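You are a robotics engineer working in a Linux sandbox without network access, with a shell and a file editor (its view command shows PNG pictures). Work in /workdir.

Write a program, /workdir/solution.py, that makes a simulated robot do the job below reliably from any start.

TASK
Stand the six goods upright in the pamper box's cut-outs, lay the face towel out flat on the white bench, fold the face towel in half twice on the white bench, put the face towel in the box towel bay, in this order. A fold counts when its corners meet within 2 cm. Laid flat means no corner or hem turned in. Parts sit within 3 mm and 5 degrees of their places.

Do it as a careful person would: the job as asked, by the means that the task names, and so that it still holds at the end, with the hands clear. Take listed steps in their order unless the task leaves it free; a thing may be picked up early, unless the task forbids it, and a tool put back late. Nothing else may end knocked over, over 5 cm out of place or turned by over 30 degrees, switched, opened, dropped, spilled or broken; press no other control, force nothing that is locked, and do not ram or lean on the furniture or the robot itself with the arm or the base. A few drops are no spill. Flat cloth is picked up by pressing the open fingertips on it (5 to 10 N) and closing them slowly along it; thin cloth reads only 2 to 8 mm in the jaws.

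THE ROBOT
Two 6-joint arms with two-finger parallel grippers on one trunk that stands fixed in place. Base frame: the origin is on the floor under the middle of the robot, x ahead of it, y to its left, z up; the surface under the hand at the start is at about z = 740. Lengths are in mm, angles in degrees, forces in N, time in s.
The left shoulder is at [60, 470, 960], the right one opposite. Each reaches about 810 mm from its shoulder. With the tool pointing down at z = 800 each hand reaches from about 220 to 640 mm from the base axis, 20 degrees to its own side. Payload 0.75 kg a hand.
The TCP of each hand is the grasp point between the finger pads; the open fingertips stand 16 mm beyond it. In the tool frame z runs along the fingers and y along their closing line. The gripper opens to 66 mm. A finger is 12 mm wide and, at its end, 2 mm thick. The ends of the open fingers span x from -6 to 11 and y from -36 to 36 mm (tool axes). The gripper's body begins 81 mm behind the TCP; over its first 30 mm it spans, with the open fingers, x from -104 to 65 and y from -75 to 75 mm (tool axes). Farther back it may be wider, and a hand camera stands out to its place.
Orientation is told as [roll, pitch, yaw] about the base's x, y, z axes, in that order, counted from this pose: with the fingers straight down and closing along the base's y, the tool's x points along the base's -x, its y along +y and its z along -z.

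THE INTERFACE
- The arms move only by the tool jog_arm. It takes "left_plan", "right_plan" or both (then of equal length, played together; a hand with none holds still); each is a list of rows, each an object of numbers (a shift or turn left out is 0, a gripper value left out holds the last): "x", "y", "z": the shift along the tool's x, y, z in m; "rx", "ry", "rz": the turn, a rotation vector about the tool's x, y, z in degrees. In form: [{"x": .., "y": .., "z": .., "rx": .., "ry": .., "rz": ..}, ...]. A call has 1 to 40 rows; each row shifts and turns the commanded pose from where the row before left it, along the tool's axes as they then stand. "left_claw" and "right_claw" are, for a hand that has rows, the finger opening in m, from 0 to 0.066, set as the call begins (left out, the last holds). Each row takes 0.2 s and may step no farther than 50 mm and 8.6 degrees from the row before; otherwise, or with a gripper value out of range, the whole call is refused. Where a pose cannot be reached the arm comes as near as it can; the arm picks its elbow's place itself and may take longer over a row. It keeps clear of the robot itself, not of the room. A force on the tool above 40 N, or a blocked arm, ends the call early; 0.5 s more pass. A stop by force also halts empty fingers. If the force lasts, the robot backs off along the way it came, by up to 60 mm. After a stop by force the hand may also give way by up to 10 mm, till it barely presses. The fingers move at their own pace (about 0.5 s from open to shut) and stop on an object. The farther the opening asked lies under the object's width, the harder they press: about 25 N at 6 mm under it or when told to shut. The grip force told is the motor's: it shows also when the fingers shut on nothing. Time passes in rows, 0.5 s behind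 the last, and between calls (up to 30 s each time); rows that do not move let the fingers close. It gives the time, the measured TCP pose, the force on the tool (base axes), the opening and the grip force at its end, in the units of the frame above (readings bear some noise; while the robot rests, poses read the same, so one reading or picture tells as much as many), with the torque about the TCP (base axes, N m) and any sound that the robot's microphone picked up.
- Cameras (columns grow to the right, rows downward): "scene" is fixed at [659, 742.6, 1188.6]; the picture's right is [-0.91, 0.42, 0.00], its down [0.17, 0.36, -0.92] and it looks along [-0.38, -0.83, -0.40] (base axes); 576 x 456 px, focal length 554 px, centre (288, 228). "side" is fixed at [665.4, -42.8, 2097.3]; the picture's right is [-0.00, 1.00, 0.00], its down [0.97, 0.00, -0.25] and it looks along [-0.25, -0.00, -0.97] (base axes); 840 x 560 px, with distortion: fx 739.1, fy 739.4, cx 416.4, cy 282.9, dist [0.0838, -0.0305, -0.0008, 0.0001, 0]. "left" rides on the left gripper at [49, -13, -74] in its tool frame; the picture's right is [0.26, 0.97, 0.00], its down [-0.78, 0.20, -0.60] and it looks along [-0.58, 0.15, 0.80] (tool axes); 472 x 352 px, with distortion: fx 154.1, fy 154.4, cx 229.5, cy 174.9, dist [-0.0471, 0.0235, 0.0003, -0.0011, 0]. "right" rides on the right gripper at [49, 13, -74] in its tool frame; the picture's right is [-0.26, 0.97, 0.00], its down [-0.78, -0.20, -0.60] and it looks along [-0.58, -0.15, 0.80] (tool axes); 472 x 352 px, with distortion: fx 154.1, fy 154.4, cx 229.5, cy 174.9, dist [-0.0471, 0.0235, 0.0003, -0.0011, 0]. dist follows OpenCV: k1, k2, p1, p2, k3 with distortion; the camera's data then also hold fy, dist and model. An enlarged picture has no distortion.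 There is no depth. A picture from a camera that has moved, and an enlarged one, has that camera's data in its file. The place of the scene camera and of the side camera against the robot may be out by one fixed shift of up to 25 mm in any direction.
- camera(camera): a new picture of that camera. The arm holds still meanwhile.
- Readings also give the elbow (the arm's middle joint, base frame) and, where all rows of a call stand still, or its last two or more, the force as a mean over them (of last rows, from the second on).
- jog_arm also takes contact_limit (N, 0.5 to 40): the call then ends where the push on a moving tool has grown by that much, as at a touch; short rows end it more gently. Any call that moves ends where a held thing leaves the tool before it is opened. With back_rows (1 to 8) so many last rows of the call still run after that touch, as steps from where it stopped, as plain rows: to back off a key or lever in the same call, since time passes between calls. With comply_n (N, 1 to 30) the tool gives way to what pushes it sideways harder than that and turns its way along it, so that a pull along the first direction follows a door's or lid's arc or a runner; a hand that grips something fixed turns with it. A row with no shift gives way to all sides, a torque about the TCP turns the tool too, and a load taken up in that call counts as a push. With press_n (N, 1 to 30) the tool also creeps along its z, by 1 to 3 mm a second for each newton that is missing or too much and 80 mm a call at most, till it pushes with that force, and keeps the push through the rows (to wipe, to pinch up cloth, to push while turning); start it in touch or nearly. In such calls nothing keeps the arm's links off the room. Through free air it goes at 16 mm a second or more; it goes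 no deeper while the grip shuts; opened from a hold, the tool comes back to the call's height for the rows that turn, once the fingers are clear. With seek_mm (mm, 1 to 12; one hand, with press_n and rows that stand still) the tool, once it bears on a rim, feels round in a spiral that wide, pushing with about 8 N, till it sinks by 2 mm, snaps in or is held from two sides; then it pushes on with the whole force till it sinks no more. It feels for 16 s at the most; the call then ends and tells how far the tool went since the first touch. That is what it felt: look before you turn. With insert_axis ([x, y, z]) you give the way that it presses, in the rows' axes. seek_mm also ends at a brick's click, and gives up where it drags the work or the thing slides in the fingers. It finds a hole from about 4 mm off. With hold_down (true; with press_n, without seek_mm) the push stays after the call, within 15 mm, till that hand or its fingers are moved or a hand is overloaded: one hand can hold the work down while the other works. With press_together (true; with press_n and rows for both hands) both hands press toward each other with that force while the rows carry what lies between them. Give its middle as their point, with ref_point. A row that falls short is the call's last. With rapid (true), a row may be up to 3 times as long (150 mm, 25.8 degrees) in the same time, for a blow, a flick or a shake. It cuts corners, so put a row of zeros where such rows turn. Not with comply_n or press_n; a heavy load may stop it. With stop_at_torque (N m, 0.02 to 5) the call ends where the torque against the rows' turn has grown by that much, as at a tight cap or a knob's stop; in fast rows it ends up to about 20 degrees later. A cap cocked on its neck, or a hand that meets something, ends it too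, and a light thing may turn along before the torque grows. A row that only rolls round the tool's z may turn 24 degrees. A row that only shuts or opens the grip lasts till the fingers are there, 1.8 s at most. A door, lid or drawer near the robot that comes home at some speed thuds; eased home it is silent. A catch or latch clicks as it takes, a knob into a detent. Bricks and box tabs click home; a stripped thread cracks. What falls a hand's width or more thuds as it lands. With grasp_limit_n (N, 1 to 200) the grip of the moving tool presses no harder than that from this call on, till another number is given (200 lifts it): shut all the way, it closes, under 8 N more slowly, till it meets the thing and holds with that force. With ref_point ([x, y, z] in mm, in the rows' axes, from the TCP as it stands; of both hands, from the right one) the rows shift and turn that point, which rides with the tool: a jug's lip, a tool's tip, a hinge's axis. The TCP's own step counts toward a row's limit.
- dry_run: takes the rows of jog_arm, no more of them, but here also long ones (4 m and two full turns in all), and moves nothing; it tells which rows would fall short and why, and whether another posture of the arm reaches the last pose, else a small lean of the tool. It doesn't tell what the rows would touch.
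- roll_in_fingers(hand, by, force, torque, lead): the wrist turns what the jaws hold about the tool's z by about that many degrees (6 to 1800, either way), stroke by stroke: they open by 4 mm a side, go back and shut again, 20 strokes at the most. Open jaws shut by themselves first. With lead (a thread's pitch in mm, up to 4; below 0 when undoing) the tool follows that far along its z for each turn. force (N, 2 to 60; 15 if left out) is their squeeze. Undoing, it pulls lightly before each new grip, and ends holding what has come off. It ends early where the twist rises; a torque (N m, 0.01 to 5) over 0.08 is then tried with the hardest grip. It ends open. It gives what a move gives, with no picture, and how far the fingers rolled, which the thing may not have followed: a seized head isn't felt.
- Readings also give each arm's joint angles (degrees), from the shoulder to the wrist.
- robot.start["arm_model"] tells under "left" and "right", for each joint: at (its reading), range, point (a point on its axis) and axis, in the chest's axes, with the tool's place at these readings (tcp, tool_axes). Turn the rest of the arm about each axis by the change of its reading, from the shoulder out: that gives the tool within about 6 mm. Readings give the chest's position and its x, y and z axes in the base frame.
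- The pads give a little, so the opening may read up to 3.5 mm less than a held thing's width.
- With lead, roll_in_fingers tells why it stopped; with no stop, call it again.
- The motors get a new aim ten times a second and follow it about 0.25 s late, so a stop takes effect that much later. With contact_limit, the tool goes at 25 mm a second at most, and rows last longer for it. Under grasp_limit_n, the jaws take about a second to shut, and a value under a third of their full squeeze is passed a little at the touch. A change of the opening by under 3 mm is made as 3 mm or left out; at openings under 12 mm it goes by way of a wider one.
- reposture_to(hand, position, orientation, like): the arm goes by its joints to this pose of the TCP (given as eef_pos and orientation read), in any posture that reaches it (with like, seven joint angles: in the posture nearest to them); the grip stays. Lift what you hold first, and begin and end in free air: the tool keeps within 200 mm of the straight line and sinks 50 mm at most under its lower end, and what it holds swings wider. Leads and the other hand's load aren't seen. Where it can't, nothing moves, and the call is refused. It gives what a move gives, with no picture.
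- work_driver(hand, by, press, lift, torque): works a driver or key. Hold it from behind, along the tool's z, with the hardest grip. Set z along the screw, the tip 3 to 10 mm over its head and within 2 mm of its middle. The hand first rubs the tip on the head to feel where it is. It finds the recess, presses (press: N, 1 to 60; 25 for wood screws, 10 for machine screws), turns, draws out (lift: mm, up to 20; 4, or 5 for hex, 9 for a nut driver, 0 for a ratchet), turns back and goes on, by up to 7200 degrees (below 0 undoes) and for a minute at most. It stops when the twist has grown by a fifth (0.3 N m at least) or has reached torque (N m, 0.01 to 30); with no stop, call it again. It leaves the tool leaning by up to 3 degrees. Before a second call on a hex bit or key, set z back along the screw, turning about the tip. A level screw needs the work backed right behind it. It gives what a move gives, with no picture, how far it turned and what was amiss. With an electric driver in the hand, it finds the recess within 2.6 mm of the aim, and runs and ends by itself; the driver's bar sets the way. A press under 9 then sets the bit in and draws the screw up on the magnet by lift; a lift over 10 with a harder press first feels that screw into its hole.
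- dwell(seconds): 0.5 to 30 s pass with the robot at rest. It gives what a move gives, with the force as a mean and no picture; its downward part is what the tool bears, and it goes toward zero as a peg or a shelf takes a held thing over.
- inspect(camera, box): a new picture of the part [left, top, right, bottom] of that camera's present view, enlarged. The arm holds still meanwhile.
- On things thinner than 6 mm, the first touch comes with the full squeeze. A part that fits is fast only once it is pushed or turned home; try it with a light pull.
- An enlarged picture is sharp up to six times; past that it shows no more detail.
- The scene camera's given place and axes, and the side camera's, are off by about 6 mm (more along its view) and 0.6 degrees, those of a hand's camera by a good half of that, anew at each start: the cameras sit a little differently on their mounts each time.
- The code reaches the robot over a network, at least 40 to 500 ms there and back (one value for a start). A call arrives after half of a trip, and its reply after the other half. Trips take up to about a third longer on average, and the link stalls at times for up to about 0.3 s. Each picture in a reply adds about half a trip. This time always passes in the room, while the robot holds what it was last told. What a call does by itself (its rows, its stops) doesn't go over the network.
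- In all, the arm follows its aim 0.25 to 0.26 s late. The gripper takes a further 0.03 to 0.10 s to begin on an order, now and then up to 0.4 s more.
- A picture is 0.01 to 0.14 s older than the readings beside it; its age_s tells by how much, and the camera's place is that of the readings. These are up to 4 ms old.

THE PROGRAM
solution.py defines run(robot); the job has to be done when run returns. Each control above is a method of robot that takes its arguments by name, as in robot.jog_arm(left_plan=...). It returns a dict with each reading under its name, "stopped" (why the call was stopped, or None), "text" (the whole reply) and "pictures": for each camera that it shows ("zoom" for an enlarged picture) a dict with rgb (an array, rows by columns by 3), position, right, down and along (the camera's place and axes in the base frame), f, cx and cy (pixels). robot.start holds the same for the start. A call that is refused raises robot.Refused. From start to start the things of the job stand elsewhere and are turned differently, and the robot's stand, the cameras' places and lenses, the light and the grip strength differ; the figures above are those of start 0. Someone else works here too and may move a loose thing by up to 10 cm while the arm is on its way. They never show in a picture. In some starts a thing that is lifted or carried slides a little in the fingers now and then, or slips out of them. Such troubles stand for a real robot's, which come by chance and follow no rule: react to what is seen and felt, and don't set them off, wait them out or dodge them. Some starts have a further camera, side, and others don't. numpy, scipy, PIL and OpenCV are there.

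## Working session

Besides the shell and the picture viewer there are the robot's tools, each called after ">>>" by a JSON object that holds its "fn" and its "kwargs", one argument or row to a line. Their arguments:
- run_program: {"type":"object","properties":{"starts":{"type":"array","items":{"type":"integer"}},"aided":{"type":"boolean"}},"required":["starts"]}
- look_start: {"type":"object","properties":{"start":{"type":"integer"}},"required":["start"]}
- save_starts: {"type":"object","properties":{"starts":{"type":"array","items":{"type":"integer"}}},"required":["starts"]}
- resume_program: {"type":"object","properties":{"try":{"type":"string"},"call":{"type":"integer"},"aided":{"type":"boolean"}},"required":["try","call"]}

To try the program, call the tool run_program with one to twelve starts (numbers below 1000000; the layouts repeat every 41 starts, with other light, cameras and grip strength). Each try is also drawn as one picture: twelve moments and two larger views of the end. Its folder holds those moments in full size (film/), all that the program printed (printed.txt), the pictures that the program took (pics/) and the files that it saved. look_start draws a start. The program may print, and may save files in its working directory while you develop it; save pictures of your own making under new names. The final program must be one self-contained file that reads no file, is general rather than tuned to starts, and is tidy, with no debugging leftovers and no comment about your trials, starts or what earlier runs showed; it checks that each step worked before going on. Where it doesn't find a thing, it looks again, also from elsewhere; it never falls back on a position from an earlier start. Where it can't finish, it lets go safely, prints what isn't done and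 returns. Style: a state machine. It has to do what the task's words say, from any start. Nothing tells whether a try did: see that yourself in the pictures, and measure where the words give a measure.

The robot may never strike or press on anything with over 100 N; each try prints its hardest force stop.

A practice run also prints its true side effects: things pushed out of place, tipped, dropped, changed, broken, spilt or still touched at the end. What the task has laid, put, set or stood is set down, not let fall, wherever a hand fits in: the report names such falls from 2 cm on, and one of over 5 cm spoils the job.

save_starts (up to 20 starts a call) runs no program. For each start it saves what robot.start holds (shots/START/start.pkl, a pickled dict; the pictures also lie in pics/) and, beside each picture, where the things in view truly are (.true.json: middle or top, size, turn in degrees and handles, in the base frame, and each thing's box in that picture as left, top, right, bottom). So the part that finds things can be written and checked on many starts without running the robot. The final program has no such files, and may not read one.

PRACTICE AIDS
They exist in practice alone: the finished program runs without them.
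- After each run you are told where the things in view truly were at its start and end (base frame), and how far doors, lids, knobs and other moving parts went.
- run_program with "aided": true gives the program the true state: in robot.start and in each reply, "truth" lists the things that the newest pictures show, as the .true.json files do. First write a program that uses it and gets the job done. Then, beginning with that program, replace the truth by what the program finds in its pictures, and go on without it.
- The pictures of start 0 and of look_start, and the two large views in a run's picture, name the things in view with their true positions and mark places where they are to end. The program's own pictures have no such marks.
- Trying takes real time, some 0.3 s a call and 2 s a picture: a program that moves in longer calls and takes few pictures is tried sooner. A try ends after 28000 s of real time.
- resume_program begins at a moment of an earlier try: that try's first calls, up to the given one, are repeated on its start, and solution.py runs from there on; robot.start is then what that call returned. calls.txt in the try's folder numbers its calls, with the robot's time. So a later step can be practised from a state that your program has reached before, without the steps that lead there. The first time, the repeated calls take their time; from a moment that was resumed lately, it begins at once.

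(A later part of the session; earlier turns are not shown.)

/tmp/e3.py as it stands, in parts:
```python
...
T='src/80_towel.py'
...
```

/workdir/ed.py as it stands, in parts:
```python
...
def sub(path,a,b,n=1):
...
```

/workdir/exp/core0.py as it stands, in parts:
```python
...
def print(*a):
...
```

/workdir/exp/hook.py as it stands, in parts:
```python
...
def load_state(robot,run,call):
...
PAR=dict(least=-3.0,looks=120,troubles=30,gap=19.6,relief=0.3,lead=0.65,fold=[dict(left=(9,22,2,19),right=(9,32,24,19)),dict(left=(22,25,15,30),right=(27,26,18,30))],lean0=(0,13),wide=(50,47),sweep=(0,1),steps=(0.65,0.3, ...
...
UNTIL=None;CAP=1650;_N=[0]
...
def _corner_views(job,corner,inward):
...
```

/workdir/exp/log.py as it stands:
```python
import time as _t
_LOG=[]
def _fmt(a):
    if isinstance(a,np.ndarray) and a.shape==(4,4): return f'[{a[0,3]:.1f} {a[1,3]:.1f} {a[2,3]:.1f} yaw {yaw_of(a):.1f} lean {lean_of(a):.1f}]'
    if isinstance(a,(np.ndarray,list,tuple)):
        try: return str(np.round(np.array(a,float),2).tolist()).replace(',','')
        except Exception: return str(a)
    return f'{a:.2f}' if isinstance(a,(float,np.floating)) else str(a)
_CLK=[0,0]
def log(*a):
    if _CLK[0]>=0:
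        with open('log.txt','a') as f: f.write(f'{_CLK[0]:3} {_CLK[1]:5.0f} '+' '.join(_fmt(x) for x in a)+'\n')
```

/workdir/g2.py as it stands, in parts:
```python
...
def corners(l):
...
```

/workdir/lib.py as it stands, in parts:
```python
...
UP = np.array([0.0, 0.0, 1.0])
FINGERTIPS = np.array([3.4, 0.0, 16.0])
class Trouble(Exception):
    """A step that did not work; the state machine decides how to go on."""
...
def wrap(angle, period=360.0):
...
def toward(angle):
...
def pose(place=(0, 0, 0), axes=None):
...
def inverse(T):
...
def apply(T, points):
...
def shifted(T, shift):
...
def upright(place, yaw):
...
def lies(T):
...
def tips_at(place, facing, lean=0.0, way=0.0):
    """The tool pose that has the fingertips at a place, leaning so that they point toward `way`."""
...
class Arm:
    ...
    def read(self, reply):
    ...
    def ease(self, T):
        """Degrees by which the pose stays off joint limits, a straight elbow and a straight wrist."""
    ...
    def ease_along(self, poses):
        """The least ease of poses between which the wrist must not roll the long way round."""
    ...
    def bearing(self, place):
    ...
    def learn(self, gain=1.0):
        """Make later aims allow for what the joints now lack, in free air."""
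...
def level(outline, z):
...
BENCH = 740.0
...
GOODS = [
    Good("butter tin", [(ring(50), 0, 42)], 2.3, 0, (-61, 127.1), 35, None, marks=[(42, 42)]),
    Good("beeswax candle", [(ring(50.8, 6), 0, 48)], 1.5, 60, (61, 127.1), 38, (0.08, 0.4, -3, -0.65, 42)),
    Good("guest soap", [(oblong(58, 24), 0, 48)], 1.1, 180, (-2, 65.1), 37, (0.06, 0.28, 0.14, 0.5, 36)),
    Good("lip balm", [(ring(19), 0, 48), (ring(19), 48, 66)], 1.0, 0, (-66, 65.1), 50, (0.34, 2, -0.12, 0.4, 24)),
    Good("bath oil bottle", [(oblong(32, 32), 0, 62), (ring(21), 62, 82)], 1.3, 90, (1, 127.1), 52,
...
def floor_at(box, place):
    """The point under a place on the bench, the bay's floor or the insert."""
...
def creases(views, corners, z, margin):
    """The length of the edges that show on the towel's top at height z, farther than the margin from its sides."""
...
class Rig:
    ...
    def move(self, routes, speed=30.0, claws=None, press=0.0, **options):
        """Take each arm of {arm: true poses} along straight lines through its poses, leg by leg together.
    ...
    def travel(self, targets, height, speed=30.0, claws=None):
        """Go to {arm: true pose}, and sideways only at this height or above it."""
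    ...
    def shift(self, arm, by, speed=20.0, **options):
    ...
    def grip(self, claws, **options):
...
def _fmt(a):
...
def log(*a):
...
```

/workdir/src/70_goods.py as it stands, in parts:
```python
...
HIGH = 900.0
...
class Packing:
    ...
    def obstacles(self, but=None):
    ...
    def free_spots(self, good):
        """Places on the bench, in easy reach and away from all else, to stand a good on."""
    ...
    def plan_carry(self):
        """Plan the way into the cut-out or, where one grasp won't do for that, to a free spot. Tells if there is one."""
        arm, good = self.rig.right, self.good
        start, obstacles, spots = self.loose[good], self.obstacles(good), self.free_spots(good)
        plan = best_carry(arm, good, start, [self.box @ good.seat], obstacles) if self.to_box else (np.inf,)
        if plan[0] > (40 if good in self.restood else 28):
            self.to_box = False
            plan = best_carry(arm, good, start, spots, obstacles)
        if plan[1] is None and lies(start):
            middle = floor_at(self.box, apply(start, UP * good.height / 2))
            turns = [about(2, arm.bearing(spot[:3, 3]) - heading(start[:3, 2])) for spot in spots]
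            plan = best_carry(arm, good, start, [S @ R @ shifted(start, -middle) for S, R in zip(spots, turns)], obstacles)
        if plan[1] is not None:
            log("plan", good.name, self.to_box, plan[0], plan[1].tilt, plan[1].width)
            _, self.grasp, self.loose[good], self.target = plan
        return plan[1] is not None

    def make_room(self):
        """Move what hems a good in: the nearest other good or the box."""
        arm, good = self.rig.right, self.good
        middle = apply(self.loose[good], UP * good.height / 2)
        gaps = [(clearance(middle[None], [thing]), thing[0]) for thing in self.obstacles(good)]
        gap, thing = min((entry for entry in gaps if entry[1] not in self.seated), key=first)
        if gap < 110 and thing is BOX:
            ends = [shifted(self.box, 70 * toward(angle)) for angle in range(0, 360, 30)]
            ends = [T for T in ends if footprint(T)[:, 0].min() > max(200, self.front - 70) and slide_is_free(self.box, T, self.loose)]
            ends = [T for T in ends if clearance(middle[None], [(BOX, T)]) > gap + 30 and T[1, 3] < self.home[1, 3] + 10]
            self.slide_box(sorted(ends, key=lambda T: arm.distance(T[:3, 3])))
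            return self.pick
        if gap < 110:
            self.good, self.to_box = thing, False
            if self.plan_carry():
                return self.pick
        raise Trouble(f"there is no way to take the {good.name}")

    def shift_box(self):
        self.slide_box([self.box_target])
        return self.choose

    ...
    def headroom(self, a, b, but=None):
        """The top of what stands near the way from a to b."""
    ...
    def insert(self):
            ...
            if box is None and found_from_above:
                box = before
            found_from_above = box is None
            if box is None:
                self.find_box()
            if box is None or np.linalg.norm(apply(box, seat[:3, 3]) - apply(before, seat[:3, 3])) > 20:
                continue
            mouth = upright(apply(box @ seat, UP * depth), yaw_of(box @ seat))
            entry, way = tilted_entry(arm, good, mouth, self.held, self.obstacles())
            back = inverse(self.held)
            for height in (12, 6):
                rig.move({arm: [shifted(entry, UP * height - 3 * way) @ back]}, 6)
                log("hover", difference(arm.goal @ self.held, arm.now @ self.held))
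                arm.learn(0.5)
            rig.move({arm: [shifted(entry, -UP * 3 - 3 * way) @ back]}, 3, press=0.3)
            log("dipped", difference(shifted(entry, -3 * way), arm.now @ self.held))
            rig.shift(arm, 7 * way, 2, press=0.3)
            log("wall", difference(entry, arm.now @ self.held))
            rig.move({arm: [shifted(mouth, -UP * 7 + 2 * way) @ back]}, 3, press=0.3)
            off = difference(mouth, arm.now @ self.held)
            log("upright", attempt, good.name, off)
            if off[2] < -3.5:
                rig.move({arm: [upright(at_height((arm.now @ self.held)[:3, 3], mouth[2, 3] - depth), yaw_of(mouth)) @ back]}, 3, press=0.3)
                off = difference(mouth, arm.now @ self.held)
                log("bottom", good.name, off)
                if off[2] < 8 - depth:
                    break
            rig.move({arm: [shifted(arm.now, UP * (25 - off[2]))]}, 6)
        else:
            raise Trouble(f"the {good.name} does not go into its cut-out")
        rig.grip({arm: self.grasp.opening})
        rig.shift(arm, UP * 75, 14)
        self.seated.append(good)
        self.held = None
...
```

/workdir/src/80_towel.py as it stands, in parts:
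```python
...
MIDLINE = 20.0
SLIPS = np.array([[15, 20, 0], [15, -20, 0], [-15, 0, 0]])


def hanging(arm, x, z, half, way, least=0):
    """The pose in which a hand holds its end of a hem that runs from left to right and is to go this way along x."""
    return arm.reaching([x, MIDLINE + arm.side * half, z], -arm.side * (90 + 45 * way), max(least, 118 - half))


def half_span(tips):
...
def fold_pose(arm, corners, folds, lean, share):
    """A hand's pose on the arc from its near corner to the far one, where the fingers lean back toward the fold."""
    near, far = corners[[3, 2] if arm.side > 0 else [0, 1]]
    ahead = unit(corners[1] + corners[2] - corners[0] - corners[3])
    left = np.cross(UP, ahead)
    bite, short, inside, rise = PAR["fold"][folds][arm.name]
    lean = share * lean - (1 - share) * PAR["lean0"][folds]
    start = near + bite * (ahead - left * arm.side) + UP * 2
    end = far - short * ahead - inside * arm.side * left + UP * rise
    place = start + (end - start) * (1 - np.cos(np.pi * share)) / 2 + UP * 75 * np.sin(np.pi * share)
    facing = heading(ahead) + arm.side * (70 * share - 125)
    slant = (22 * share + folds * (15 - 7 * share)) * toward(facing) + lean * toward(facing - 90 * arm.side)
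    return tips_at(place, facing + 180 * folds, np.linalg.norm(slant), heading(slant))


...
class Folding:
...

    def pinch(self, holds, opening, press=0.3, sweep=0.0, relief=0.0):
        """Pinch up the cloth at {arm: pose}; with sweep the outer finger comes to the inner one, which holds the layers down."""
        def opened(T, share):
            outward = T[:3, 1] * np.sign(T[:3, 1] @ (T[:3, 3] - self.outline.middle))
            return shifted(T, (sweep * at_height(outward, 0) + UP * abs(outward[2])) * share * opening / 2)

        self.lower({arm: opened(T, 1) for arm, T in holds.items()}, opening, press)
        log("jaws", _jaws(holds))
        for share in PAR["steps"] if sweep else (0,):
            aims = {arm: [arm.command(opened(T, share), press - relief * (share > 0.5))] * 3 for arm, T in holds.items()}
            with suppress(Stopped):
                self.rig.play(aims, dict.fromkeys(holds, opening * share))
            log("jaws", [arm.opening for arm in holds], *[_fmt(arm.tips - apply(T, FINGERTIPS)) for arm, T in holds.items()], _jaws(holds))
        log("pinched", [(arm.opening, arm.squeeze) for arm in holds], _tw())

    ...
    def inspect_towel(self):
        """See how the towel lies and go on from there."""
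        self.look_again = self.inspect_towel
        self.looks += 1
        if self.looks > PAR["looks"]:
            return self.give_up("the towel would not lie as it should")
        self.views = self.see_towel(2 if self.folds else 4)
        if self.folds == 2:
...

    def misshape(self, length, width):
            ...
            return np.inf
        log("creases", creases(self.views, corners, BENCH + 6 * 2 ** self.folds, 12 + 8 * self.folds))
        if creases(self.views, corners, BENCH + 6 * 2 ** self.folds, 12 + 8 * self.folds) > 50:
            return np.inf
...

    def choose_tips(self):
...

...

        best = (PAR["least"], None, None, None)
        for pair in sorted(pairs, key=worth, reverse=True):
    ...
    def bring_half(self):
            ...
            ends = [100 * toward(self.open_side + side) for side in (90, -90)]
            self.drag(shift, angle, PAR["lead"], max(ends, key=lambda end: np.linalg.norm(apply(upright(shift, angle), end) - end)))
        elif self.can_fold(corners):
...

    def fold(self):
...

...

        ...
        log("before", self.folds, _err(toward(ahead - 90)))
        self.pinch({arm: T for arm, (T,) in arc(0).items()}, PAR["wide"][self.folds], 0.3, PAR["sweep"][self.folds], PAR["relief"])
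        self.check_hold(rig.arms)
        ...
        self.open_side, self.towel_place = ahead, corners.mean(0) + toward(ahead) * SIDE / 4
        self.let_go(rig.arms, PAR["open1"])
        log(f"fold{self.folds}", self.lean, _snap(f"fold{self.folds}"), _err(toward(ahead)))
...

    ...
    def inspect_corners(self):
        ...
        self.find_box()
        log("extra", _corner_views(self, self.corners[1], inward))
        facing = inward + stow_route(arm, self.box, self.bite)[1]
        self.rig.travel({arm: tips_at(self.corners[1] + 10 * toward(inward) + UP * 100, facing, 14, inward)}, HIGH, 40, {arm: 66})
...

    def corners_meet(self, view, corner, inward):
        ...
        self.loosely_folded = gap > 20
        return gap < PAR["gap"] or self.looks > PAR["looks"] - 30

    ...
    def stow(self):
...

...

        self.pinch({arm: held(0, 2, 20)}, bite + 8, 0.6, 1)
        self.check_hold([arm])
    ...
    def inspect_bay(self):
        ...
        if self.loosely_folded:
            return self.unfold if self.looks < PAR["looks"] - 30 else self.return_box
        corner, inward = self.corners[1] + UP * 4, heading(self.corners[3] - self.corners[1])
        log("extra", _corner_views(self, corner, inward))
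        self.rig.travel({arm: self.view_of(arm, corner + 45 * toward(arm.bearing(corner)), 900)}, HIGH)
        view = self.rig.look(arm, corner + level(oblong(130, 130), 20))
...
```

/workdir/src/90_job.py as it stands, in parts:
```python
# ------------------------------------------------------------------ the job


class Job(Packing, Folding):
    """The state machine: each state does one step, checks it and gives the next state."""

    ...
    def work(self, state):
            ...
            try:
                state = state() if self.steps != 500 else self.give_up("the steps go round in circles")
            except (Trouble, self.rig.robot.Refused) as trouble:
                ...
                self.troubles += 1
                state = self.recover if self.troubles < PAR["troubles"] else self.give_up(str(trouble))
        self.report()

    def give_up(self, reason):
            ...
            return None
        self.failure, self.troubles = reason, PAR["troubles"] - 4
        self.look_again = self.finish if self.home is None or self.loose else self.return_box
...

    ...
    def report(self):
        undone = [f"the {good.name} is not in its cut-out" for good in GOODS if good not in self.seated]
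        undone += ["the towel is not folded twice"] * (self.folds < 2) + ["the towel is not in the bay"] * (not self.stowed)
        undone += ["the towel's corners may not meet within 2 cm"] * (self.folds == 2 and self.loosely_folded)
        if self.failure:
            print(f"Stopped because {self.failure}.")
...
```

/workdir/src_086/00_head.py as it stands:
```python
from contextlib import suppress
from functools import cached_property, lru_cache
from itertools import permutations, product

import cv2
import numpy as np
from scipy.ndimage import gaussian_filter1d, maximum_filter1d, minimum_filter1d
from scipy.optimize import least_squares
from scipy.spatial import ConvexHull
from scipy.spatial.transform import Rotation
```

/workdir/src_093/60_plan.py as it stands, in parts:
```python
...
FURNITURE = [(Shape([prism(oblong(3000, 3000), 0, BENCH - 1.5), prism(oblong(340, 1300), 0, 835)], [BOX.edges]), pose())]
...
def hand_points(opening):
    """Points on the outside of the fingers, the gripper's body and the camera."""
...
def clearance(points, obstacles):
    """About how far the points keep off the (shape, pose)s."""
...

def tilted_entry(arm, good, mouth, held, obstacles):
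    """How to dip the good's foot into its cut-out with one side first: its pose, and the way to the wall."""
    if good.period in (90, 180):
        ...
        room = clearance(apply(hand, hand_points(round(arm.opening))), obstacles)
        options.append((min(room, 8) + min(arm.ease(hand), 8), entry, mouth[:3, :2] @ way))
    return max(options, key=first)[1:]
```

```bash
cd /workdir && cat src/50_rig*.py; cat exp/r.py; cat build.sh; grep -n "def floor_at" -A10 src/*.py; cat > g3.py <<'EOF'
import glob,collections
c=collections.Counter()
for d in glob.glob('runs/0[6-9]*'):
    try: L=open(d+'/log.txt').read().splitlines()
    except: continue
    last=None
    for l in L:
        w=l.split()
        if len(w)>3 and w[2]=='upright': last=(w[3],w[5]);c[('try',)+last]+=1
print(sorted(c.items()))
EOF
python3 - < g3.py
```

```text
# ------------------------------------------------------------------ moving and looking


class Rig:
    """The robot's controls, in true poses."""

    def __init__(self, robot):
        self.robot = robot
        self.left, self.right = self.arms = [Arm(name, robot.start) for name in ("left", "right")]

    def take(self, reply):
        for arm in self.arms:
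            arm.read(reply)
        return reply

    def play(self, paths, claws=None, **options):
        """Send {arm: aims}, all equally many."""
        aims = {arm: [arm.aim] for arm in paths}
        for step in zip(*paths.values()):
            parts = max(rows_for(aims[arm][-1], aim, 49, 8.4) for arm, aim in zip(paths, step))
            for arm, aim in zip(paths, step):
                aims[arm] += [blend(aims[arm][-1], aim, (k + 1) / parts) for k in range(parts)]
        for begin in range(0, len(aims[arm]) - 1, 40):
            call = {arm.name + "_claw": float(np.clip(width, 0, 66)) / 1000 for arm, width in (claws or {}).items()}
            for arm in paths:
                part = aims[arm][begin:begin + 41]
                call[arm.name + "_plan"] = [row(*pair) for pair in zip(part, part[1:])]
                arm.aim = part[-1]
            reply = self.take(self.robot.jog_arm(**call, **options))
            if reply["stopped"] or "out of reach" in reply["text"]:
                for arm in paths:
                    arm.halt()
                raise Stopped(reply["stopped"] or "a pose is out of reach")

    def move(self, routes, speed=30.0, claws=None, press=0.0, **options):
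        """Take each arm of {arm: true poses} along straight lines through its poses, leg by leg together.

        The speed is in mm a row. With `press` the shoulder leads downward by so many degrees more.
        """
        paths = {arm: [] for arm in routes}
        for ends in zip(*routes.values()):
            legs = {arm: arm.leg(arm.goal, end) for arm, end in zip(routes, ends)}
            count = max(rows_for(way(s), way(s + 0.2), speed / 5, 1.0) for way in legs.values() for s in (0, 0.4, 0.8))
            steps = np.arange(1, count + 1) / count
            for arm, way in legs.items():
                paths[arm] += [arm.command(way(s), press) for s in steps - 0.08 * np.sin(2 * np.pi * steps)]
        self.play(paths, claws, **options)

    def travel(self, targets, height, speed=30.0, claws=None):
        """Go to {arm: true pose}, and sideways only at this height or above it."""
        routes = {}
        for arm, T in targets.items():
            routes[arm] = [shifted(end, UP * max(0.0, height - end[2, 3])) for end in (arm.goal, T)] + [T]
            arm.trim = np.zeros(6)
        self.move(routes, speed, claws)

    def shift(self, arm, by, speed=20.0, **options):
        self.move({arm: [shifted(arm.goal, by)]}, speed, **options)

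    def grip(self, claws, **options):
        self.play({arm: [arm.aim] * 3 for arm in claws}, claws, **options)

    def correct(self, arms, tolerance, tries=2):
        """Work off what the soft joints leave between the goals and where the tools are."""
        for _ in range(tries):
            astray = [arm for arm in arms if np.linalg.norm(arm.goal[:3, 3] - arm.now[:3, 3]) > tolerance]
            if not astray:
                return
            for arm in astray:
                arm.learn()
            self.play({arm: [arm.command(arm.goal)] for arm in astray})

    def resync(self, *arms):
        """Tell the arms, which are in free air, their aims anew."""
        for arm in arms:
            arm.halt()
            angles = Rotation.from_matrix((arm.aim @ about(1, -180))[:3, :3]).as_euler("xyz", degrees=True)
            self.take(self.robot.reposture_to(hand=arm.name, position=arm.aim[:3, 3].tolist(), orientation=angles.tolist()))

    def look(self, arm, at=None):
        """A picture of the hand's camera, enlarged round the points `at` if given."""
        if at is None:
            picture = self.robot.camera(camera=arm.name)["pictures"][arm.name]
        else:
            pixels = arm.lens.project(apply(inverse(arm.now @ arm.camera), at))
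            size = arm.lens.size
            half = size * np.clip((np.ptp(pixels, axis=0) / size).max(), 0.2, 1) / 2
            middle = np.clip((pixels.min(0) + pixels.max(0)) / 2, half, size - half)
            box = [int(round(edge)) for edge in (*(middle - half), *(middle + half))]
            picture = self.robot.inspect(camera=arm.name, box=box)["pictures"]["zoom"]
        arm.reading = told_pose(picture) @ inverse(arm.camera_as_told)
        return View(picture, arm)


def rows_for(A, B, shift, angle):
    """How many rows lead from A to B if each may shift and turn so far."""
    sizes = np.linalg.norm(difference(A, B).reshape(2, 3), axis=1)
    return max(1, int(np.ceil((sizes / [shift, angle]).max())))
def run(robot):
    job,_=load_state(robot,RUN,CALL);_JOB[0]=job
    for k,v in dict(towel_place=np.array([400.0,280.0,BENCH]),open_side=0.,looks=0,ironed=0,folds=0,troubles=0,way_down=None,look_again=job.inspect_towel).items():
        if not hasattr(job,k): setattr(job,k,v)
    try: job.work(getattr(job,FROM or _))
    except _Until: pass
#!/bin/sh
# build.sh final -> tidy solution.py ; build.sh [extra.py ...] -> solution.py with logging
cd /workdir
python3 - "$@" <<'P'
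import glob,sys,re
parts=[open(f).read().strip('\n') for f in sorted(glob.glob('src/*.py'))]
s=parts[0]+'\n\n'+'\n\n\n'.join(parts[1:])+'\n'
lg=open('exp/log.py').read()
open('lib.py','w').write(s+lg+'\n_CLK[0]=-1\n')
if sys.argv[1:]==['final']: s=re.sub(r'(?m)^\s*log\(.*\n','',s) if False else ''.join(l for l in s.splitlines(True) if not l.lstrip().startswith('log('))
else:
    s+='\n\n'+lg+open('exp/hook.py').read()
    for f in sys.argv[1:]: s+='\n\n'+open(f).read()
open('solution.py','w').write(s)
compile(s,'solution.py','exec')
P
src/40_find.py:182:def floor_at(box, place):
src/40_find.py-183-    """The point under a place on the bench, the bay's floor or the insert."""
src/40_find.py-184-    x, y, _ = apply(inverse(box), at_height(place, BENCH))
src/40_find.py-185-    return at_height(place, BENCH + (abs(x) < 96 and abs(y) < 161) * (INSERT_TOP if y > 31 else BAY_FLOOR))
src/40_find.py-186-
src/40_find.py-187-
src/40_find.py-188-def find_good(good, views, box, others, in_box=False):
src/40_find.py-189-    """A good anywhere on the bench outside the box, or else in the box: (pose or None, how well it shows)."""
src/40_find.py-190-    chart = Chart((140, -760), (950, 760), 4)
src/40_find.py-191-    height = good.tint[4] if good.tint else good.height
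src/40_find.py-192-    votes, seen = np.zeros((2, *chart.spots.shape[:2]), np.float32)
[(('try', '0', 'balm'), 105), (('try', '0', 'candle'), 107), (('try', '0', 'oil'), 101), (('try', '0', 'soap'), 107), (('try', '0', 'tin'), 111), (('try', '0', 'tube'), 105), (('try', '1', 'candle'), 1), (('try', '1', 'oil'), 6), (('try', '1', 'soap'), 6), (('try', '1', 'tin'), 7), (('try', '2', 'oil'), 1), (('try', '2', 'soap'), 3), (('try', '2', 'tin'), 4), (('try', '3', 'oil'), 2), (('try', '3', 'soap'), 3), (('try', '3', 'tin'), 4), (('try', '4', 'soap'), 3), (('try', '4', 'tin'), 4), (('try', '5', 'soap'), 2), (('try', '5', 'tin'), 4)]
```

```bash
cd /workdir && grep -l "upright 3" runs/0[6-9]*/log.txt; for f in $(grep -l "upright 3 butter" runs/0[6-9]*/log.txt); do echo $f; grep -B8 "upright [01] butter" $f | grep -v "hover" | cut -c1-130 | head -14;  grep -A30 "does not go" $f | grep -E "plan|upright" | cut -c1-130; done; grep -E "plan guest|upright . guest" runs/095_start77/log.txt | cut -c1-120
```

```text
runs/069_start18/log.txt
runs/069_start29/log.txt
runs/086_start35/log.txt
runs/089_start38/log.txt
runs/094_start70/log.txt
runs/095_start77/log.txt
runs/095_start80/log.txt
runs/069_start18/log.txt
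 91   147 gripped 48.80 50.00
 91   147 == insert 
 93   153 held butter tin [-0.38 0.13 -2.09 1.17 1.77 -0.0]
 94   153 box [0.45 -0.25 0.18 0.01 0.15 -0.34] 0.98 111
 97   157 dipped [-0.87 -1.7 -6.44 0.03 0.24 -0.42]
 98   158 wall [-0.92 -1.2 -6.46 0.12 0.44 0.09]
 99   159 upright 0 butter tin [-1.12 -0.39 -10.15 0.24 0.65 -0.18]
100   161 bottom butter tin [1.54 -0.52 -11.96 -0.49 -0.24 0.51]
103   166 held butter tin [-0.97 -0.11 -0.07 -0.4 1.47 0.0]
104   166 box [0.76 -0.4 0.19 -0.02 0.15 0.11] 0.98 112
107   169 dipped [-1.29 -1.8 -5.16 0.07 0.28 -0.26]
108   171 wall [-1.39 0.18 -5.4 0.07 0.42 -0.08]
109   172 upright 1 butter tin [-0.53 0.19 -9.09 0.02 0.42 -0.2]
--
158   240 plan butter tin True 19.00 24 50.00
172   261 upright 0 butter tin [-1.24 -1.96 -9.6 0.1 0.26 -0.06]
182   274 upright 1 butter tin [-2.1 -0.45 -10.35 0.1 0.56 -0.16]
231   342 plan butter tin True 18.51 24 50.00
245   363 upright 0 butter tin [-0.64 -0.79 -11.0 0.1 0.4 -0.17]
249   368 plan beeswax candle True 12.37 0 43.99
runs/069_start29/log.txt
109   210 gripped 48.40 50.00
109   210 == insert 
111   218 held butter tin [0.12 0.17 -0.02 0.21 -0.09 -0.0]
112   218 box [1.55 -2.08 -0.04 0.14 0.0 -0.28] 0.95 114
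115   223 dipped [-0.49 2.77 -5.13 -0.07 0.15 0.26]
116   225 wall [-1.35 1.37 -6.33 -0.16 0.17 0.04]
117   227 upright 0 butter tin [-0.91 1.21 -9.53 -0.02 0.21 0.3]
118   228 bottom butter tin [1.98 0.33 -9.79 -0.49 -0.76 0.93]
121   233 held butter tin [-0.58 -0.07 -0.14 -0.41 0.64 0.0]
122   233 box [-0.34 0.09 -0.04 0.11 -0.01 -0.28] 0.97 113
125   238 dipped [-0.82 1.98 -5.39 -0.09 0.32 0.15]
126   240 wall [-1.04 1.56 -7.98 -0.09 0.33 0.06]
127   241 upright 1 butter tin [-0.53 1.04 -8.31 -0.18 0.03 0.13]
--
176   320 plan butter tin True 17.95 24 50.00
190   344 upright 0 butter tin [-1.0 0.57 -9.0 -0.3 0.35 0.13]
200   359 upright 1 butter tin [-0.66 0.82 -10.21 -0.11 0.43 -0.02]
runs/094_start70/log.txt
126   263 gripped 48.60 50.00
126   263 == insert 
128   272 held butter tin [0.49 0.42 0.02 0.72 0.04 -0.0]
129   272 box [0.28 -4.09 0.56 0.1 0.0 -0.16] 0.95 116
132   277 dipped [-0.2 0.77 -4.18 -0.14 -0.01 0.11]
133   279 wall [-0.61 -1.22 -4.66 -0.23 0.01 -0.12]
134   281 upright 0 butter tin [0.56 0.5 -8.68 -0.48 0.01 0.34]
135   282 bottom butter tin [4.13 -0.78 -8.85 -0.57 -0.58 0.7]
138   288 held butter tin [-0.4 -0.0 -0.29 -0.02 0.94 0.0]
139   288 box [-2.44 1.74 0.59 0.09 0.0 -0.67] 0.97 116
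142   293 dipped [-0.23 1.74 -5.13 -0.09 -0.2 0.05]
143   295 wall [-1.09 0.89 -6.58 -0.01 0.06 -0.37]
144   297 upright 1 butter tin [-0.97 1.78 -7.56 -0.5 0.12 0.24]
--
190   376 plan butter tin True 17.77 24 50.00
204   402 upright 0 butter tin [0.49 1.69 -10.94 -0.21 0.61 0.05]
208   408 plan beeswax candle True 14.13 8 43.99
 85   146 plan guest soap True 11.33 0 24.00
 99   170 upright 0 guest soap [1.33 -2.91 -0.3 -0.38 -0.11 0.0]
108   183 upright 1 guest soap [2.49 -3.63 -0.19 -0.24 -0.39 0.11]
117   195 upright 2 guest soap [2.74 -1.97 0.3 -0.46 -0.44 0.34]
126   207 upright 3 guest soap [3.4 -3.63 0.2 -0.17 -0.25 0.4]
135   219 upright 4 guest soap [3.1 -1.67 -0.31 -0.36 -0.54 -0.11]
144   231 upright 5 guest soap [1.61 -3.1 0.0 -0.37 -0.48 0.05]
152   248 plan guest soap True 10.08 8 24.00
166   272 upright 0 guest soap [2.81 -2.33 -0.5 -0.34 -0.16 -0.03]
175   285 upright 1 guest soap [2.09 -3.39 0.07 -0.49 -0.24 0.3]
184   297 upright 2 guest soap [1.87 -2.22 -0.19 -0.21 -0.41 0.22]
193   309 upright 3 guest soap [3.72 -3.58 -0.11 -0.12 -0.62 0.37]
202   321 upright 4 guest soap [2.9 -3.28 -0.3 -0.27 -0.75 0.28]
211   333 upright 5 guest soap [1.33 -3.57 -0.11 -0.36 -0.4 0.45]
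219   351 plan guest soap True 10.17 8 24.00
233   375 upright 0 guest soap [1.62 -1.64 -0.87 -0.14 -0.51 -0.02]
242   387 upright 1 guest soap [-1.83 -0.46 -11.0 0.58 0.22 -0.04]
```

```bash
cd /workdir && cp -r src src_095 && cat > g4.py <<'EOF'
from ed import *
P='src/60_plan.py';G='src/70_goods.py';J='src/90_job.py';T='src/80_towel.py'
sub(P,'''def tilted_entry(arm, good, mouth, held, obstacles):
    """How to dip the good's foot into its cut-out with one side first: its pose, and the way to the wall."""''','''def any_hold(arm, good, T, obstacles):
    """A hold on a lying good, nearly square to two faces, with the hand leaning as the reach demands; or None."""
    middle, holds = apply(T, UP * good.height / 2), [(np.inf, None)]
    body = apply(T, np.vstack([level(good.outline, z) for z in (0, good.height)]))
    faces = good.solids[0][:, :3] @ T[:3, :3].T
    for facing, lean in product(range(0, 360, 10), range(0, 50, 5)):
        hand = tips_at(middle - UP * 4, facing, lean, arm.bearing(middle))
        askew = np.degrees(np.arccos(min(1, (faces @ hand[:3, 1]).max())))
        if askew < 25 and np.ptp(body @ hand[:3, 1]) < 58 and arm.ease_along([hand, shifted(hand, UP * 70)]) > 0:
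            if clearance(apply(hand, hand_points(66)), obstacles + FURNITURE) > 1:
                holds.append((askew + lean / 3 + abs(wrap(facing - arm.bearing(middle))) / 30, hand))
    return min(holds, key=first)[1]


def tilted_entries(arm, good, mouth, held, obstacles):
    """The ways to dip the good's foot into its cut-out with one side first, the best first: (pose, way to the wall)."""''')
sub(P,'''        options.append((min(room, 8) + min(arm.ease(hand), 8), entry, mouth[:3, :2] @ way))
    return max(options, key=first)[1:]''','''        ease = arm.ease(hand)
        options.append((min(room, 8) + min(ease, 8) + 99 * (min(room, ease) > 1), entry, mouth[:3, :2] @ way))
    options.sort(key=first, reverse=True)
    return [option[1:] for option in options if option[0] > options[0][0] - 20]''')
sub(G,'''            entry, way = tilted_entry(arm, good, mouth, self.held, self.obstacles())
            back = inverse(self.held)
''','''            entries = tilted_entries(arm, good, mouth, self.held, self.obstacles())
            entry, way = entries[attempt % len(entries)]
            back, room = inverse(self.held), 5 if attempt > 1 else 3
''')
sub(G,"shifted(entry, UP * height - 3 * way)","shifted(entry, UP * height - room * way)")
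sub(G,"shifted(entry, -UP * 3 - 3 * way)","shifted(entry, -UP * 3 - room * way)")
sub(G,"rig.shift(arm, 7 * way, 2, press=0.3)","rig.shift(arm, (2 * room + 1) * way, 2, press=0.3)")
sub(G,"if off[2] < 8 - depth:","if off[2] < (10 if attempt > 1 else 8) - depth:")
sub(G,'''        arm, good = self.rig.right, self.good
        middle = apply(self.loose[good], UP * good.height / 2)
''','''        arm, good = self.rig.right, self.good
        if lies(self.loose[good]) and any_hold(arm, good, self.loose[good], self.obstacles(good)) is not None:
            return self.fetch
        middle = apply(self.loose[good], UP * good.height / 2)
''')
sub(G,'''"""Move what hems a good in: the nearest other good or the box."""''','''"""Fetch a good that lies awkwardly, or move what hems it in: the nearest other good or the box."""''')
sub(G,'''            ends = [shifted(self.box, 70 * toward(angle)) for angle in range(0, 360, 30)]
''','''            ends = [shifted(self.box, size * toward(angle)) for size in (45, 70, 100) for angle in range(0, 360, 30)]
''')
sub(G,'''    def shift_box(self):
''','''    def fetch(self):
        """Bring a lying good that no proper grasp reaches to a free spot, as it lies."""
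        rig, arm, good = self.rig, self.rig.right, self.good
        hand = any_hold(arm, good, self.loose[good], self.obstacles(good))
        here, there = floor_at(self.box, apply(hand, FINGERTIPS)), self.free_spots(good)[0][:3, 3]
        end = upright(there + UP * 3, arm.bearing(there) - arm.bearing(here)) @ pose(-here) @ hand
        rig.travel({arm: shifted(hand, UP * 60)}, HIGH, claws={arm: 66})
        arm.learn(0.6)
        rig.move({arm: [hand]}, 6)
        rig.grip({arm: 0})
        log("fetch", good.name, hand, arm.opening)
        if arm.opening < 12:
            raise Trouble(f"the fingers missed the {good.name}")
        self.way_down = {arm: [shifted(end, UP * 110), end]}
        rig.travel({arm: shifted(end, UP * 20)}, self.headroom(here, there, good) + 70, 20)
        rig.move({arm: [end]}, 4)
        self.way_down, self.taken_at = None, there
        rig.grip({arm: 66})
        rig.shift(arm, UP * 75, 14)
        return self.survey

    def shift_box(self):
''')
sub(J,'''        undone += ["the towel is not folded twice"] * (self.folds < 2) + ["the towel is not in the bay"] * (not self.stowed)
        undone += ["the towel's corners may not meet within 2 cm"] * (self.folds == 2 and self.loosely_folded)
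''','''        if self.folds < 2:
            undone.append("the towel is not folded twice")
        elif self.loosely_folded:
            undone.append("the towel's corners may not meet within 2 cm")
        if not self.stowed:
            undone.append("the towel is not in the bay")
''')
# parameters
sub(J,'self.troubles < PAR["troubles"]','self.troubles < MOST_TROUBLES')
sub(J,'PAR["troubles"] - 4','MOST_TROUBLES - 4')
sub(J,'self.steps != 500','self.steps != MOST_STEPS')
sub(J,'''# ------------------------------------------------------------------ the job

''','''# ------------------------------------------------------------------ the job

MOST_STEPS, MOST_TROUBLES = 500, 30

''')
sub(T,'''SLIPS = np.array([[15, 20, 0], [15, -20, 0], [-15, 0, 0]])
''','''SLIPS = np.array([[15, 20, 0], [15, -20, 0], [-15, 0, 0]])
MOST_LOOKS, LOOKS_FOR_A_FOLDING = 120, 30
CORNERS_MEET = 19.6

# For each fold and hand: how far inside its near corner the cloth is pinched, and how far short of the
# far corner, inside it and above the bench it is let go, so that it drops corner on corner.
FOLD_AIMS = [{"left": (9, 28, 4, 19), "right": (9, 36, 26, 19)}, {"left": (22, 25, 15, 30), "right": (27, 26, 18, 30)}]
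''')
sub(T,'PAR["fold"][folds][arm.name]','FOLD_AIMS[folds][arm.name]')
sub(T,'PAR["lean0"][folds]','13 * folds')
sub(T,'self.looks > PAR["looks"]:','self.looks > MOST_LOOKS:')
sub(T,'(PAR["least"], None','(-3.0, None')
sub(T,'PAR["lead"]','0.65')
sub(T,'PAR["open1"]','34')
sub(T,'gap < PAR["gap"] or self.looks > PAR["looks"] - 30','gap < CORNERS_MEET or self.looks > MOST_LOOKS - LOOKS_FOR_A_FOLDING')
sub(T,'self.looks < PAR["looks"] - 30','self.looks < MOST_LOOKS - LOOKS_FOR_A_FOLDING')
sub(T,'PAR["wide"][self.folds], 0.3, PAR["sweep"][self.folds], PAR["relief"])','47 if self.folds else 50, sweep=self.folds > 0, relief=0.3)')
sub(T,'PAR["steps"] if sweep','(0.65, 0.3, 0, 0) if sweep')
sub(T,'sweep=0.0, relief','sweep=False, relief')
sub(T,'bite + 8, 0.6, 1)','bite + 8, 0.6, sweep=True)')
sub(T,'''        log("creases", creases(self.views, corners, BENCH + 6 * 2 ** self.folds, 12 + 8 * self.folds))
''','')
sub(T,'''        log("extra", _corner_views(self, self.corners[1], inward))
''','')
sub(T,'''        log("extra", _corner_views(self, corner, inward))
''','')
EOF
python3 - < g4.py; grep -n PAR src/*.py; cat > exp/p.py <<'EOF'
RUN='095_start82';CALL=136;FROM='choose';UNTIL='park_box'
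EOF
sed -i 's/^PAR=dict.*/PAR={}/' exp/hook.py; ./build.sh exp/p.py exp/r.py; python3 - <<'EOF'
exec(open('qv.py').read())
job,_=load_state(None,'095_start82',136)
arm=job.rig.right;good=GOODS[2]
import time;t=time.time()
h=any_hold(arm,good,job.loose[good],job.obstacles(good));print(_fmt(h),h[:3,1],time.time()-t)
EOF
sed -n 130,140p runs/095_start82/calls.txt | cut -c1-150
```

```text
[598.1 -169.1 781.3 yaw -170.3 lean 170.0] [-0.17802894  0.98234831  0.05742387] 0.06629800796508789
130 211.9 s jog_arm
131 217.3 s jog_arm
132 217.5 s inspect
133 218.8 s jog_arm
134 220.2 s jog_arm
135 221.7 s jog_arm
136 223.5 s jog_arm
137 224.9 s jog_arm
138 226.0 s jog_arm
139 226.8 s reposture_to
140 227.7 s reposture_to
```

>>> {"fn": "resume_program", "kwargs": {
  "try": "095_start82",
  "call": 136,
  "aided": true
}}

```text
start 82: the program ran to its end; ended at 404 s after 108 calls; force stops 0; side effects: none; picture: runs/096_start82/film.png
truly, at the start (base frame, mm): pamper box middle [485.0, -47.0, 760.0], turned -107.0 degrees; lip balm middle [310.0, -234.0, 773.0], turned -150.0 degrees; guest soap middle [629.0, -286.0, 764.0], turned -65.0 degrees; salts tube middle [389.0, -354.0, 784.0], turned 130.0 degrees; butter tin middle [278.0, -389.0, 761.0], turned 138.0 degrees; bath oil bottle middle [565.0, -235.0, 781.0], turned -40.0 degrees; beeswax candle middle [472.0, -354.0, 764.0], turned -112.0 degrees; face towel middle [387.0, 321.0, 762.0], its own corners [[456.0, 363.0, 767.0], [410.0, 280.0, 742.0], [455.0, 287.0, 743.0], [296.0, 423.0, 743.0]], 23% lying open; white bench top [540.0, 60.0, 740.0], turned -90.0 degrees; box towel bay top [423.0, -28.0, 744.0], turned -107.0 degrees
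truly, at the end (base frame, mm): pamper box middle [391.0, -87.0, 760.0], turned -107.0 degrees; lip balm middle [473.0, -42.0, 787.0], turned -160.0 degrees; guest soap middle [453.0, -104.0, 778.0], turned -107.0 degrees; salts tube middle [434.0, -168.0, 798.0], turned 159.0 degrees; butter tin middle [530.0, -66.0, 775.0], turned 61.0 degrees; bath oil bottle middle [512.0, -125.0, 795.0], turned -17.0 degrees; beeswax candle middle [494.0, -182.0, 778.0], turned -107.0 degrees; face towel middle [387.0, 321.0, 762.0], its own corners [[456.0, 363.0, 767.0], [410.0, 280.0, 742.0], [455.0, 287.0, 743.0], [296.0, 423.0, 743.0]], 23% lying open; white bench top [540.0, 60.0, 740.0], turned -90.0 degrees; box towel bay top [329.0, -68.0, 744.0], turned -107.0 degrees
```

```bash
cd /workdir && grep -E "==|fetch|plan|TROUBLE|found guest" runs/096_start82/log.txt | cut -c1-140 | head -40; ./build.sh final; awk 'length>120' solution.py | wc -l; awk 'length>140' solution.py | wc -l; wc -l solution.py; cat src/00_head.py; cat src/45_cloth.py
```

```text
136   224 == choose 
136   224 == pick 
136   224 == make_room 
136   224 == fetch 
139   232 fetch guest soap [598.1 -169.1 781.3 yaw -170.3 lean 170.0] 47.70
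143   244 == survey 
153   260 found guest soap [351.2 -516.8 769.0 yaw -123.3 lean 90.0] 0.81
157   272 == choose 
157   272 == pick 
157   272 plan guest soap True 17.69 45 24.00
165   286 == insert 
178   310 == choose 
178   310 == pick 
178   310 plan lip balm True 11.02 8 19.00
184   318 == insert 
205   346 == choose 
205   346 == pick 
205   346 plan bath oil bottle True 9.95 8 32.00
211   357 == insert 
223   376 == choose 
223   376 == pick 
223   376 plan salts tube True 8.52 0 28.00
229   385 == insert 
241   402 == choose 
40
3
2261 solution.py
from contextlib import suppress
from functools import cached_property, lru_cache
from itertools import combinations, product

import cv2
import numpy as np
from scipy.ndimage import gaussian_filter1d, maximum_filter1d, minimum_filter1d
from scipy.optimize import least_squares
from scipy.spatial import ConvexHull
from scipy.spatial.transform import Rotation
# ------------------------------------------------------------------ finding the towel

SIDE = 297.0


class Tip:
    """A sharp point of the towel's outline, with the heading that leads from it into the cloth."""

    def __init__(self, place, inward, merit):
        self.place, self.inward, self.merit = at_height(place, BENCH), inward, merit
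        self.spot = self.place + 20 * toward(inward) + UP * 2

    def gap(self, other):
        return np.linalg.norm(self.place - other.place)

    def moved(self, T):
        return Tip(apply(T, self.place), self.inward + yaw_of(T), self.merit)


class Outline:
    """The towel's outline at height z round a place, as far as all but a `doubting` share of the views agree on it.

    Its points run anticlockwise, 1 mm apart; `sure` tells which of them are edges of the cloth
    rather than of the views. What is darker than `darkest` does not count as cloth.
    """

    def __init__(self, views, place, reach, z=BENCH + 3, darkest=-9.0, doubting=0.0):
        chart = Chart(place[:2] - reach, place[:2] + reach, max(0.5, reach / 200))
        seen, doubts = np.zeros((2, *chart.spots.shape[:2]))
        for view in views:
            teal, shown = chart.paint(view, np.minimum(view.teal, (view.colours[..., 0] - darkest) / 4), z)
            seen += shown
            doubts += shown & (teal < 0)
        bare = doubts > doubting * seen
        loops = cv2.findContours(((seen > 0) & ~bare).astype(np.uint8), cv2.RETR_EXTERNAL, cv2.CHAIN_APPROX_NONE)[0]
        loop = max(loops, key=cv2.contourArea, default=np.zeros((1, 1, 2), np.int32))
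        self.area = cv2.contourArea(loop) * chart.cell ** 2
        if self.area < 400:
            raise Trouble("the towel is not to be seen")
        cells = loop[:, 0, ::-1]
        sure = cv2.dilate(bare.astype(np.uint8), np.ones((3, 3)))[cells[:, 0], cells[:, 1]]
        points = gaussian_filter1d(chart.low + chart.cell * cells, 1.5, axis=0, mode="wrap")
        along = np.concatenate([[0], np.linalg.norm(np.diff(points, axis=0), axis=1).cumsum()])
        steps = np.arange(0, along[-1], 1.0)
        self.points = np.transpose([np.interp(steps, along, values) for values in (*points.T, np.full(len(along), BENCH))])
        self.sure = np.interp(steps, along, sure) > 0.5
        moments = cv2.moments(self.points[:, :2].astype(np.float32))
        self.middle = np.array([moments["m10"], moments["m01"], BENCH * moments["m00"]]) / moments["m00"]

    def tips(self):
        """The places where two straight edges meet sharply at about a right angle."""
        def at(step):
            return np.roll(self.points, -step, 0)

        ahead, behind = unit(at(16) - at(4)), unit(at(-16) - at(-4))
        sine = np.cross(ahead, behind)[:, 2]
        angle = np.degrees(np.arctan2(sine, (ahead * behind).sum(1)))
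        meet = at(4) + ahead * (np.cross(at(-4) - at(4), behind)[:, 2] / np.maximum(sine, 0.1))[:, None]
        blunt = np.linalg.norm(meet - self.points, axis=1)
        bent = abs(np.cross(ahead, at(10) - at(4))[:, 2]) + abs(np.cross(behind, at(-10) - at(-4))[:, 2])
        merit = np.exp(-((angle - 90) / 35) ** 2 - (blunt / 4) ** 2 - (bent / 2) ** 2)
        merit *= minimum_filter1d(self.sure, 25, mode="wrap")
        peaks = np.flatnonzero((merit > 0.1) & (merit == maximum_filter1d(merit, 25, mode="wrap")))
        return [Tip(meet[k], heading(ahead[k] + behind[k]), merit[k]) for k in peaks]

    def bulges(self):
        """The places that stand out farthest from the middle, as tips of little merit."""
        far = np.linalg.norm(self.points - self.middle, axis=1)
        inward = np.roll(self.points, 30, 0) + np.roll(self.points, -30, 0) - 2 * self.points
        return [Tip(self.points[k], heading(inward[k]), 0.07) for k in np.flatnonzero(far == maximum_filter1d(far, 81, mode="wrap"))]

    def hem_end(self, tip, side):
        """Where the straight edge ends that leaves a tip anticlockwise (side 1) or clockwise (-1), as a tip."""
        nearest = np.linalg.norm(self.points - tip.place, axis=1).argmin()
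        run = np.roll(self.points, -nearest, 0)[::side] - tip.place
        bend = 1 + (unit(np.roll(run, 14, 0) - run) * unit(np.roll(run, -14, 0) - run)).sum(1)
        bow = np.tril(abs(unit(run) @ np.cross(UP, run).T)).max(1)
        k = 25 + np.argmax(((bend > 0.1) & (bend == maximum_filter1d(bend, 25)) | (bow > 22))[25:])
        back, on = unit(np.take(run, [k - 25, k + 25], 0, mode="wrap") - run[k])
        inward = heading(back) - side * min(np.degrees(np.arccos(back @ on)) / 2, 45)
        if abs(np.linalg.norm(run[k]) - SIDE) < 25:
            return Tip(tip.place + run[k], inward, 1.0)
        return Tip(tip.place + run[k - 10], inward, 0.4)

    def line(self, a, b, band):
        """The straight edge that runs within a band from a to b, as a point and a direction."""
        point, way, length = (a + b) / 2, unit(b - a), np.linalg.norm(b - a)
        points = self.points[self.sure & (abs((self.points - point) @ way) < length / 2)]
        for width in (band, max(band / 2, 2), max(band / 4, 2)):
            points = points[abs(np.cross(way, points - point)[:, 2]) < width]
            if len(points) < 0.3 * length:
                raise Trouble("an edge of the towel is not straight")
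            x, y, *point = cv2.fitLine(points[:, :2].astype(np.float32), cv2.DIST_HUBER, 1, 0.01, 0.01)[:, 0]
            point, way = at_height(point, BENCH), np.array([x, y, 0.0]) * np.sign(x * way[0] + y * way[1])
        return point, way

    def corners(self):
        """Where its four sides meet, anticlockwise from the near right one."""
        box = level(cv2.boxPoints(cv2.minAreaRect(self.points[:, :2].astype(np.float32))), BENCH)
        box = sorted(box, key=lambda corner: wrap(heading(corner - box.mean(0))))
        sides = [self.line(0.92 * a + 0.08 * b, 0.08 * a + 0.92 * b, 30) for a, b in zip(box, np.roll(box, -1, 0))]
        return np.array([crossing(sides[k - 1], sides[k]) for k in range(4)])


def crossing(one, other):
    (p, u), (q, v) = one, other
    return p + u * np.cross(q - p, v)[2] / np.cross(u, v)[2]


def creases(views, corners, z, margin):
    """The length of the edges that show on the towel's top at height z, farther than the margin from its sides."""
    chart = Chart(corners[:, :2].min(0), corners[:, :2].max(0), 1.0)
    inward = -side_normals(corners[:, :2])[:, :2]
    inside = (chart.spots @ inward.T - (corners[:, :2] * inward).sum(1)).min(-1) > margin
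    lengths = []
    for view in views:
        bright, shown = chart.paint(view, view.colours[..., 0], z)
        slope = np.hypot(*np.gradient(cv2.GaussianBlur(bright, (0, 0), 1.0)))
        step = slope - cv2.GaussianBlur(slope, (0, 0), 5)
        lengths.append(((step > 0.018) & inside & (cv2.erode(np.uint8(shown), np.ones((13, 13))) > 0)).sum() / 3)
    return np.median(lengths)


def corner_gap(view, corner, inward):
    """How far apart the layers' tips lie at the folded towel's open corner: that of the top layer and the outermost ones."""
    chart, z = Chart(corner[:2] - 60, corner[:2] + 60, 0.5), corner[2] + 22
    bright, teal = (chart.paint(view, image, z)[0] for image in (view.colours[..., 0], view.teal))
    well_inside = np.linalg.norm(chart.spots - (corner + 55 * toward(inward))[:2], axis=2) < 15
    disc = cv2.getStructuringElement(cv2.MORPH_ELLIPSE, (9, 9))

    def joined(cells):
        labels = cv2.connectedComponents(cv2.morphologyEx(np.uint8(cells), cv2.MORPH_OPEN, disc[1:-1, 1:-1]), connectivity=4)[1]
        return labels == np.bincount(labels[well_inside]).argmax()

    cloth = joined((teal > 0) & (bright > -1.4))
    smooth = joined(cloth & (np.hypot(*np.gradient(cv2.GaussianBlur(bright, (0, 0), 1.0))) < 0.03))
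    tips = []
    for cells, aside, height in ((cv2.dilate(np.uint8(smooth), disc) > 0, 0, 25), (cloth, -20, 8), (cloth, 20, 18)):
        spots = level(chart.spots[cells], z)
        tips.append(view.ground(view.project(spots[np.argmin(spots @ toward(inward + aside))]), corner[2] + height)[0, :2])
    return max(np.linalg.norm(a - b) for a, b in combinations(tips, 2))


def find_tips(views, place):
    """The tips that lie on the bench: those that different views put at the same place."""
    found = [tip for view in views for tip in Outline([view], place, 260).tips()]
    tips = []
    for tip in sorted(found, key=lambda tip: -tip.merit):
        same = [other for other in found if other.gap(tip) < 7]
        if all(other.gap(tip) > 12 for other in tips):
            inward = heading(sum(other.merit * toward(other.inward) for other in same))
            tips.append(Tip(tip.place, inward, sum(other.merit for other in same) / len(views)))
    return tips
```

```bash
cd /workdir && cat > exp/p.py <<'EOF'
CAP=2200;SNAP=[()]
EOF
./build.sh exp/p.py; grep -n "PAR" solution.py | head
```

```text
2385:PAR={}
2422:    v=VARIANTS[_V[0]%len(VARIANTS)];PAR.update(_PAR0);PAR.update(v);log('variant',_V[0]%len(VARIANTS),v)
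2423:_PAR0={}
2425:    _JOB[0]=job;_PAR0.update(PAR)
```

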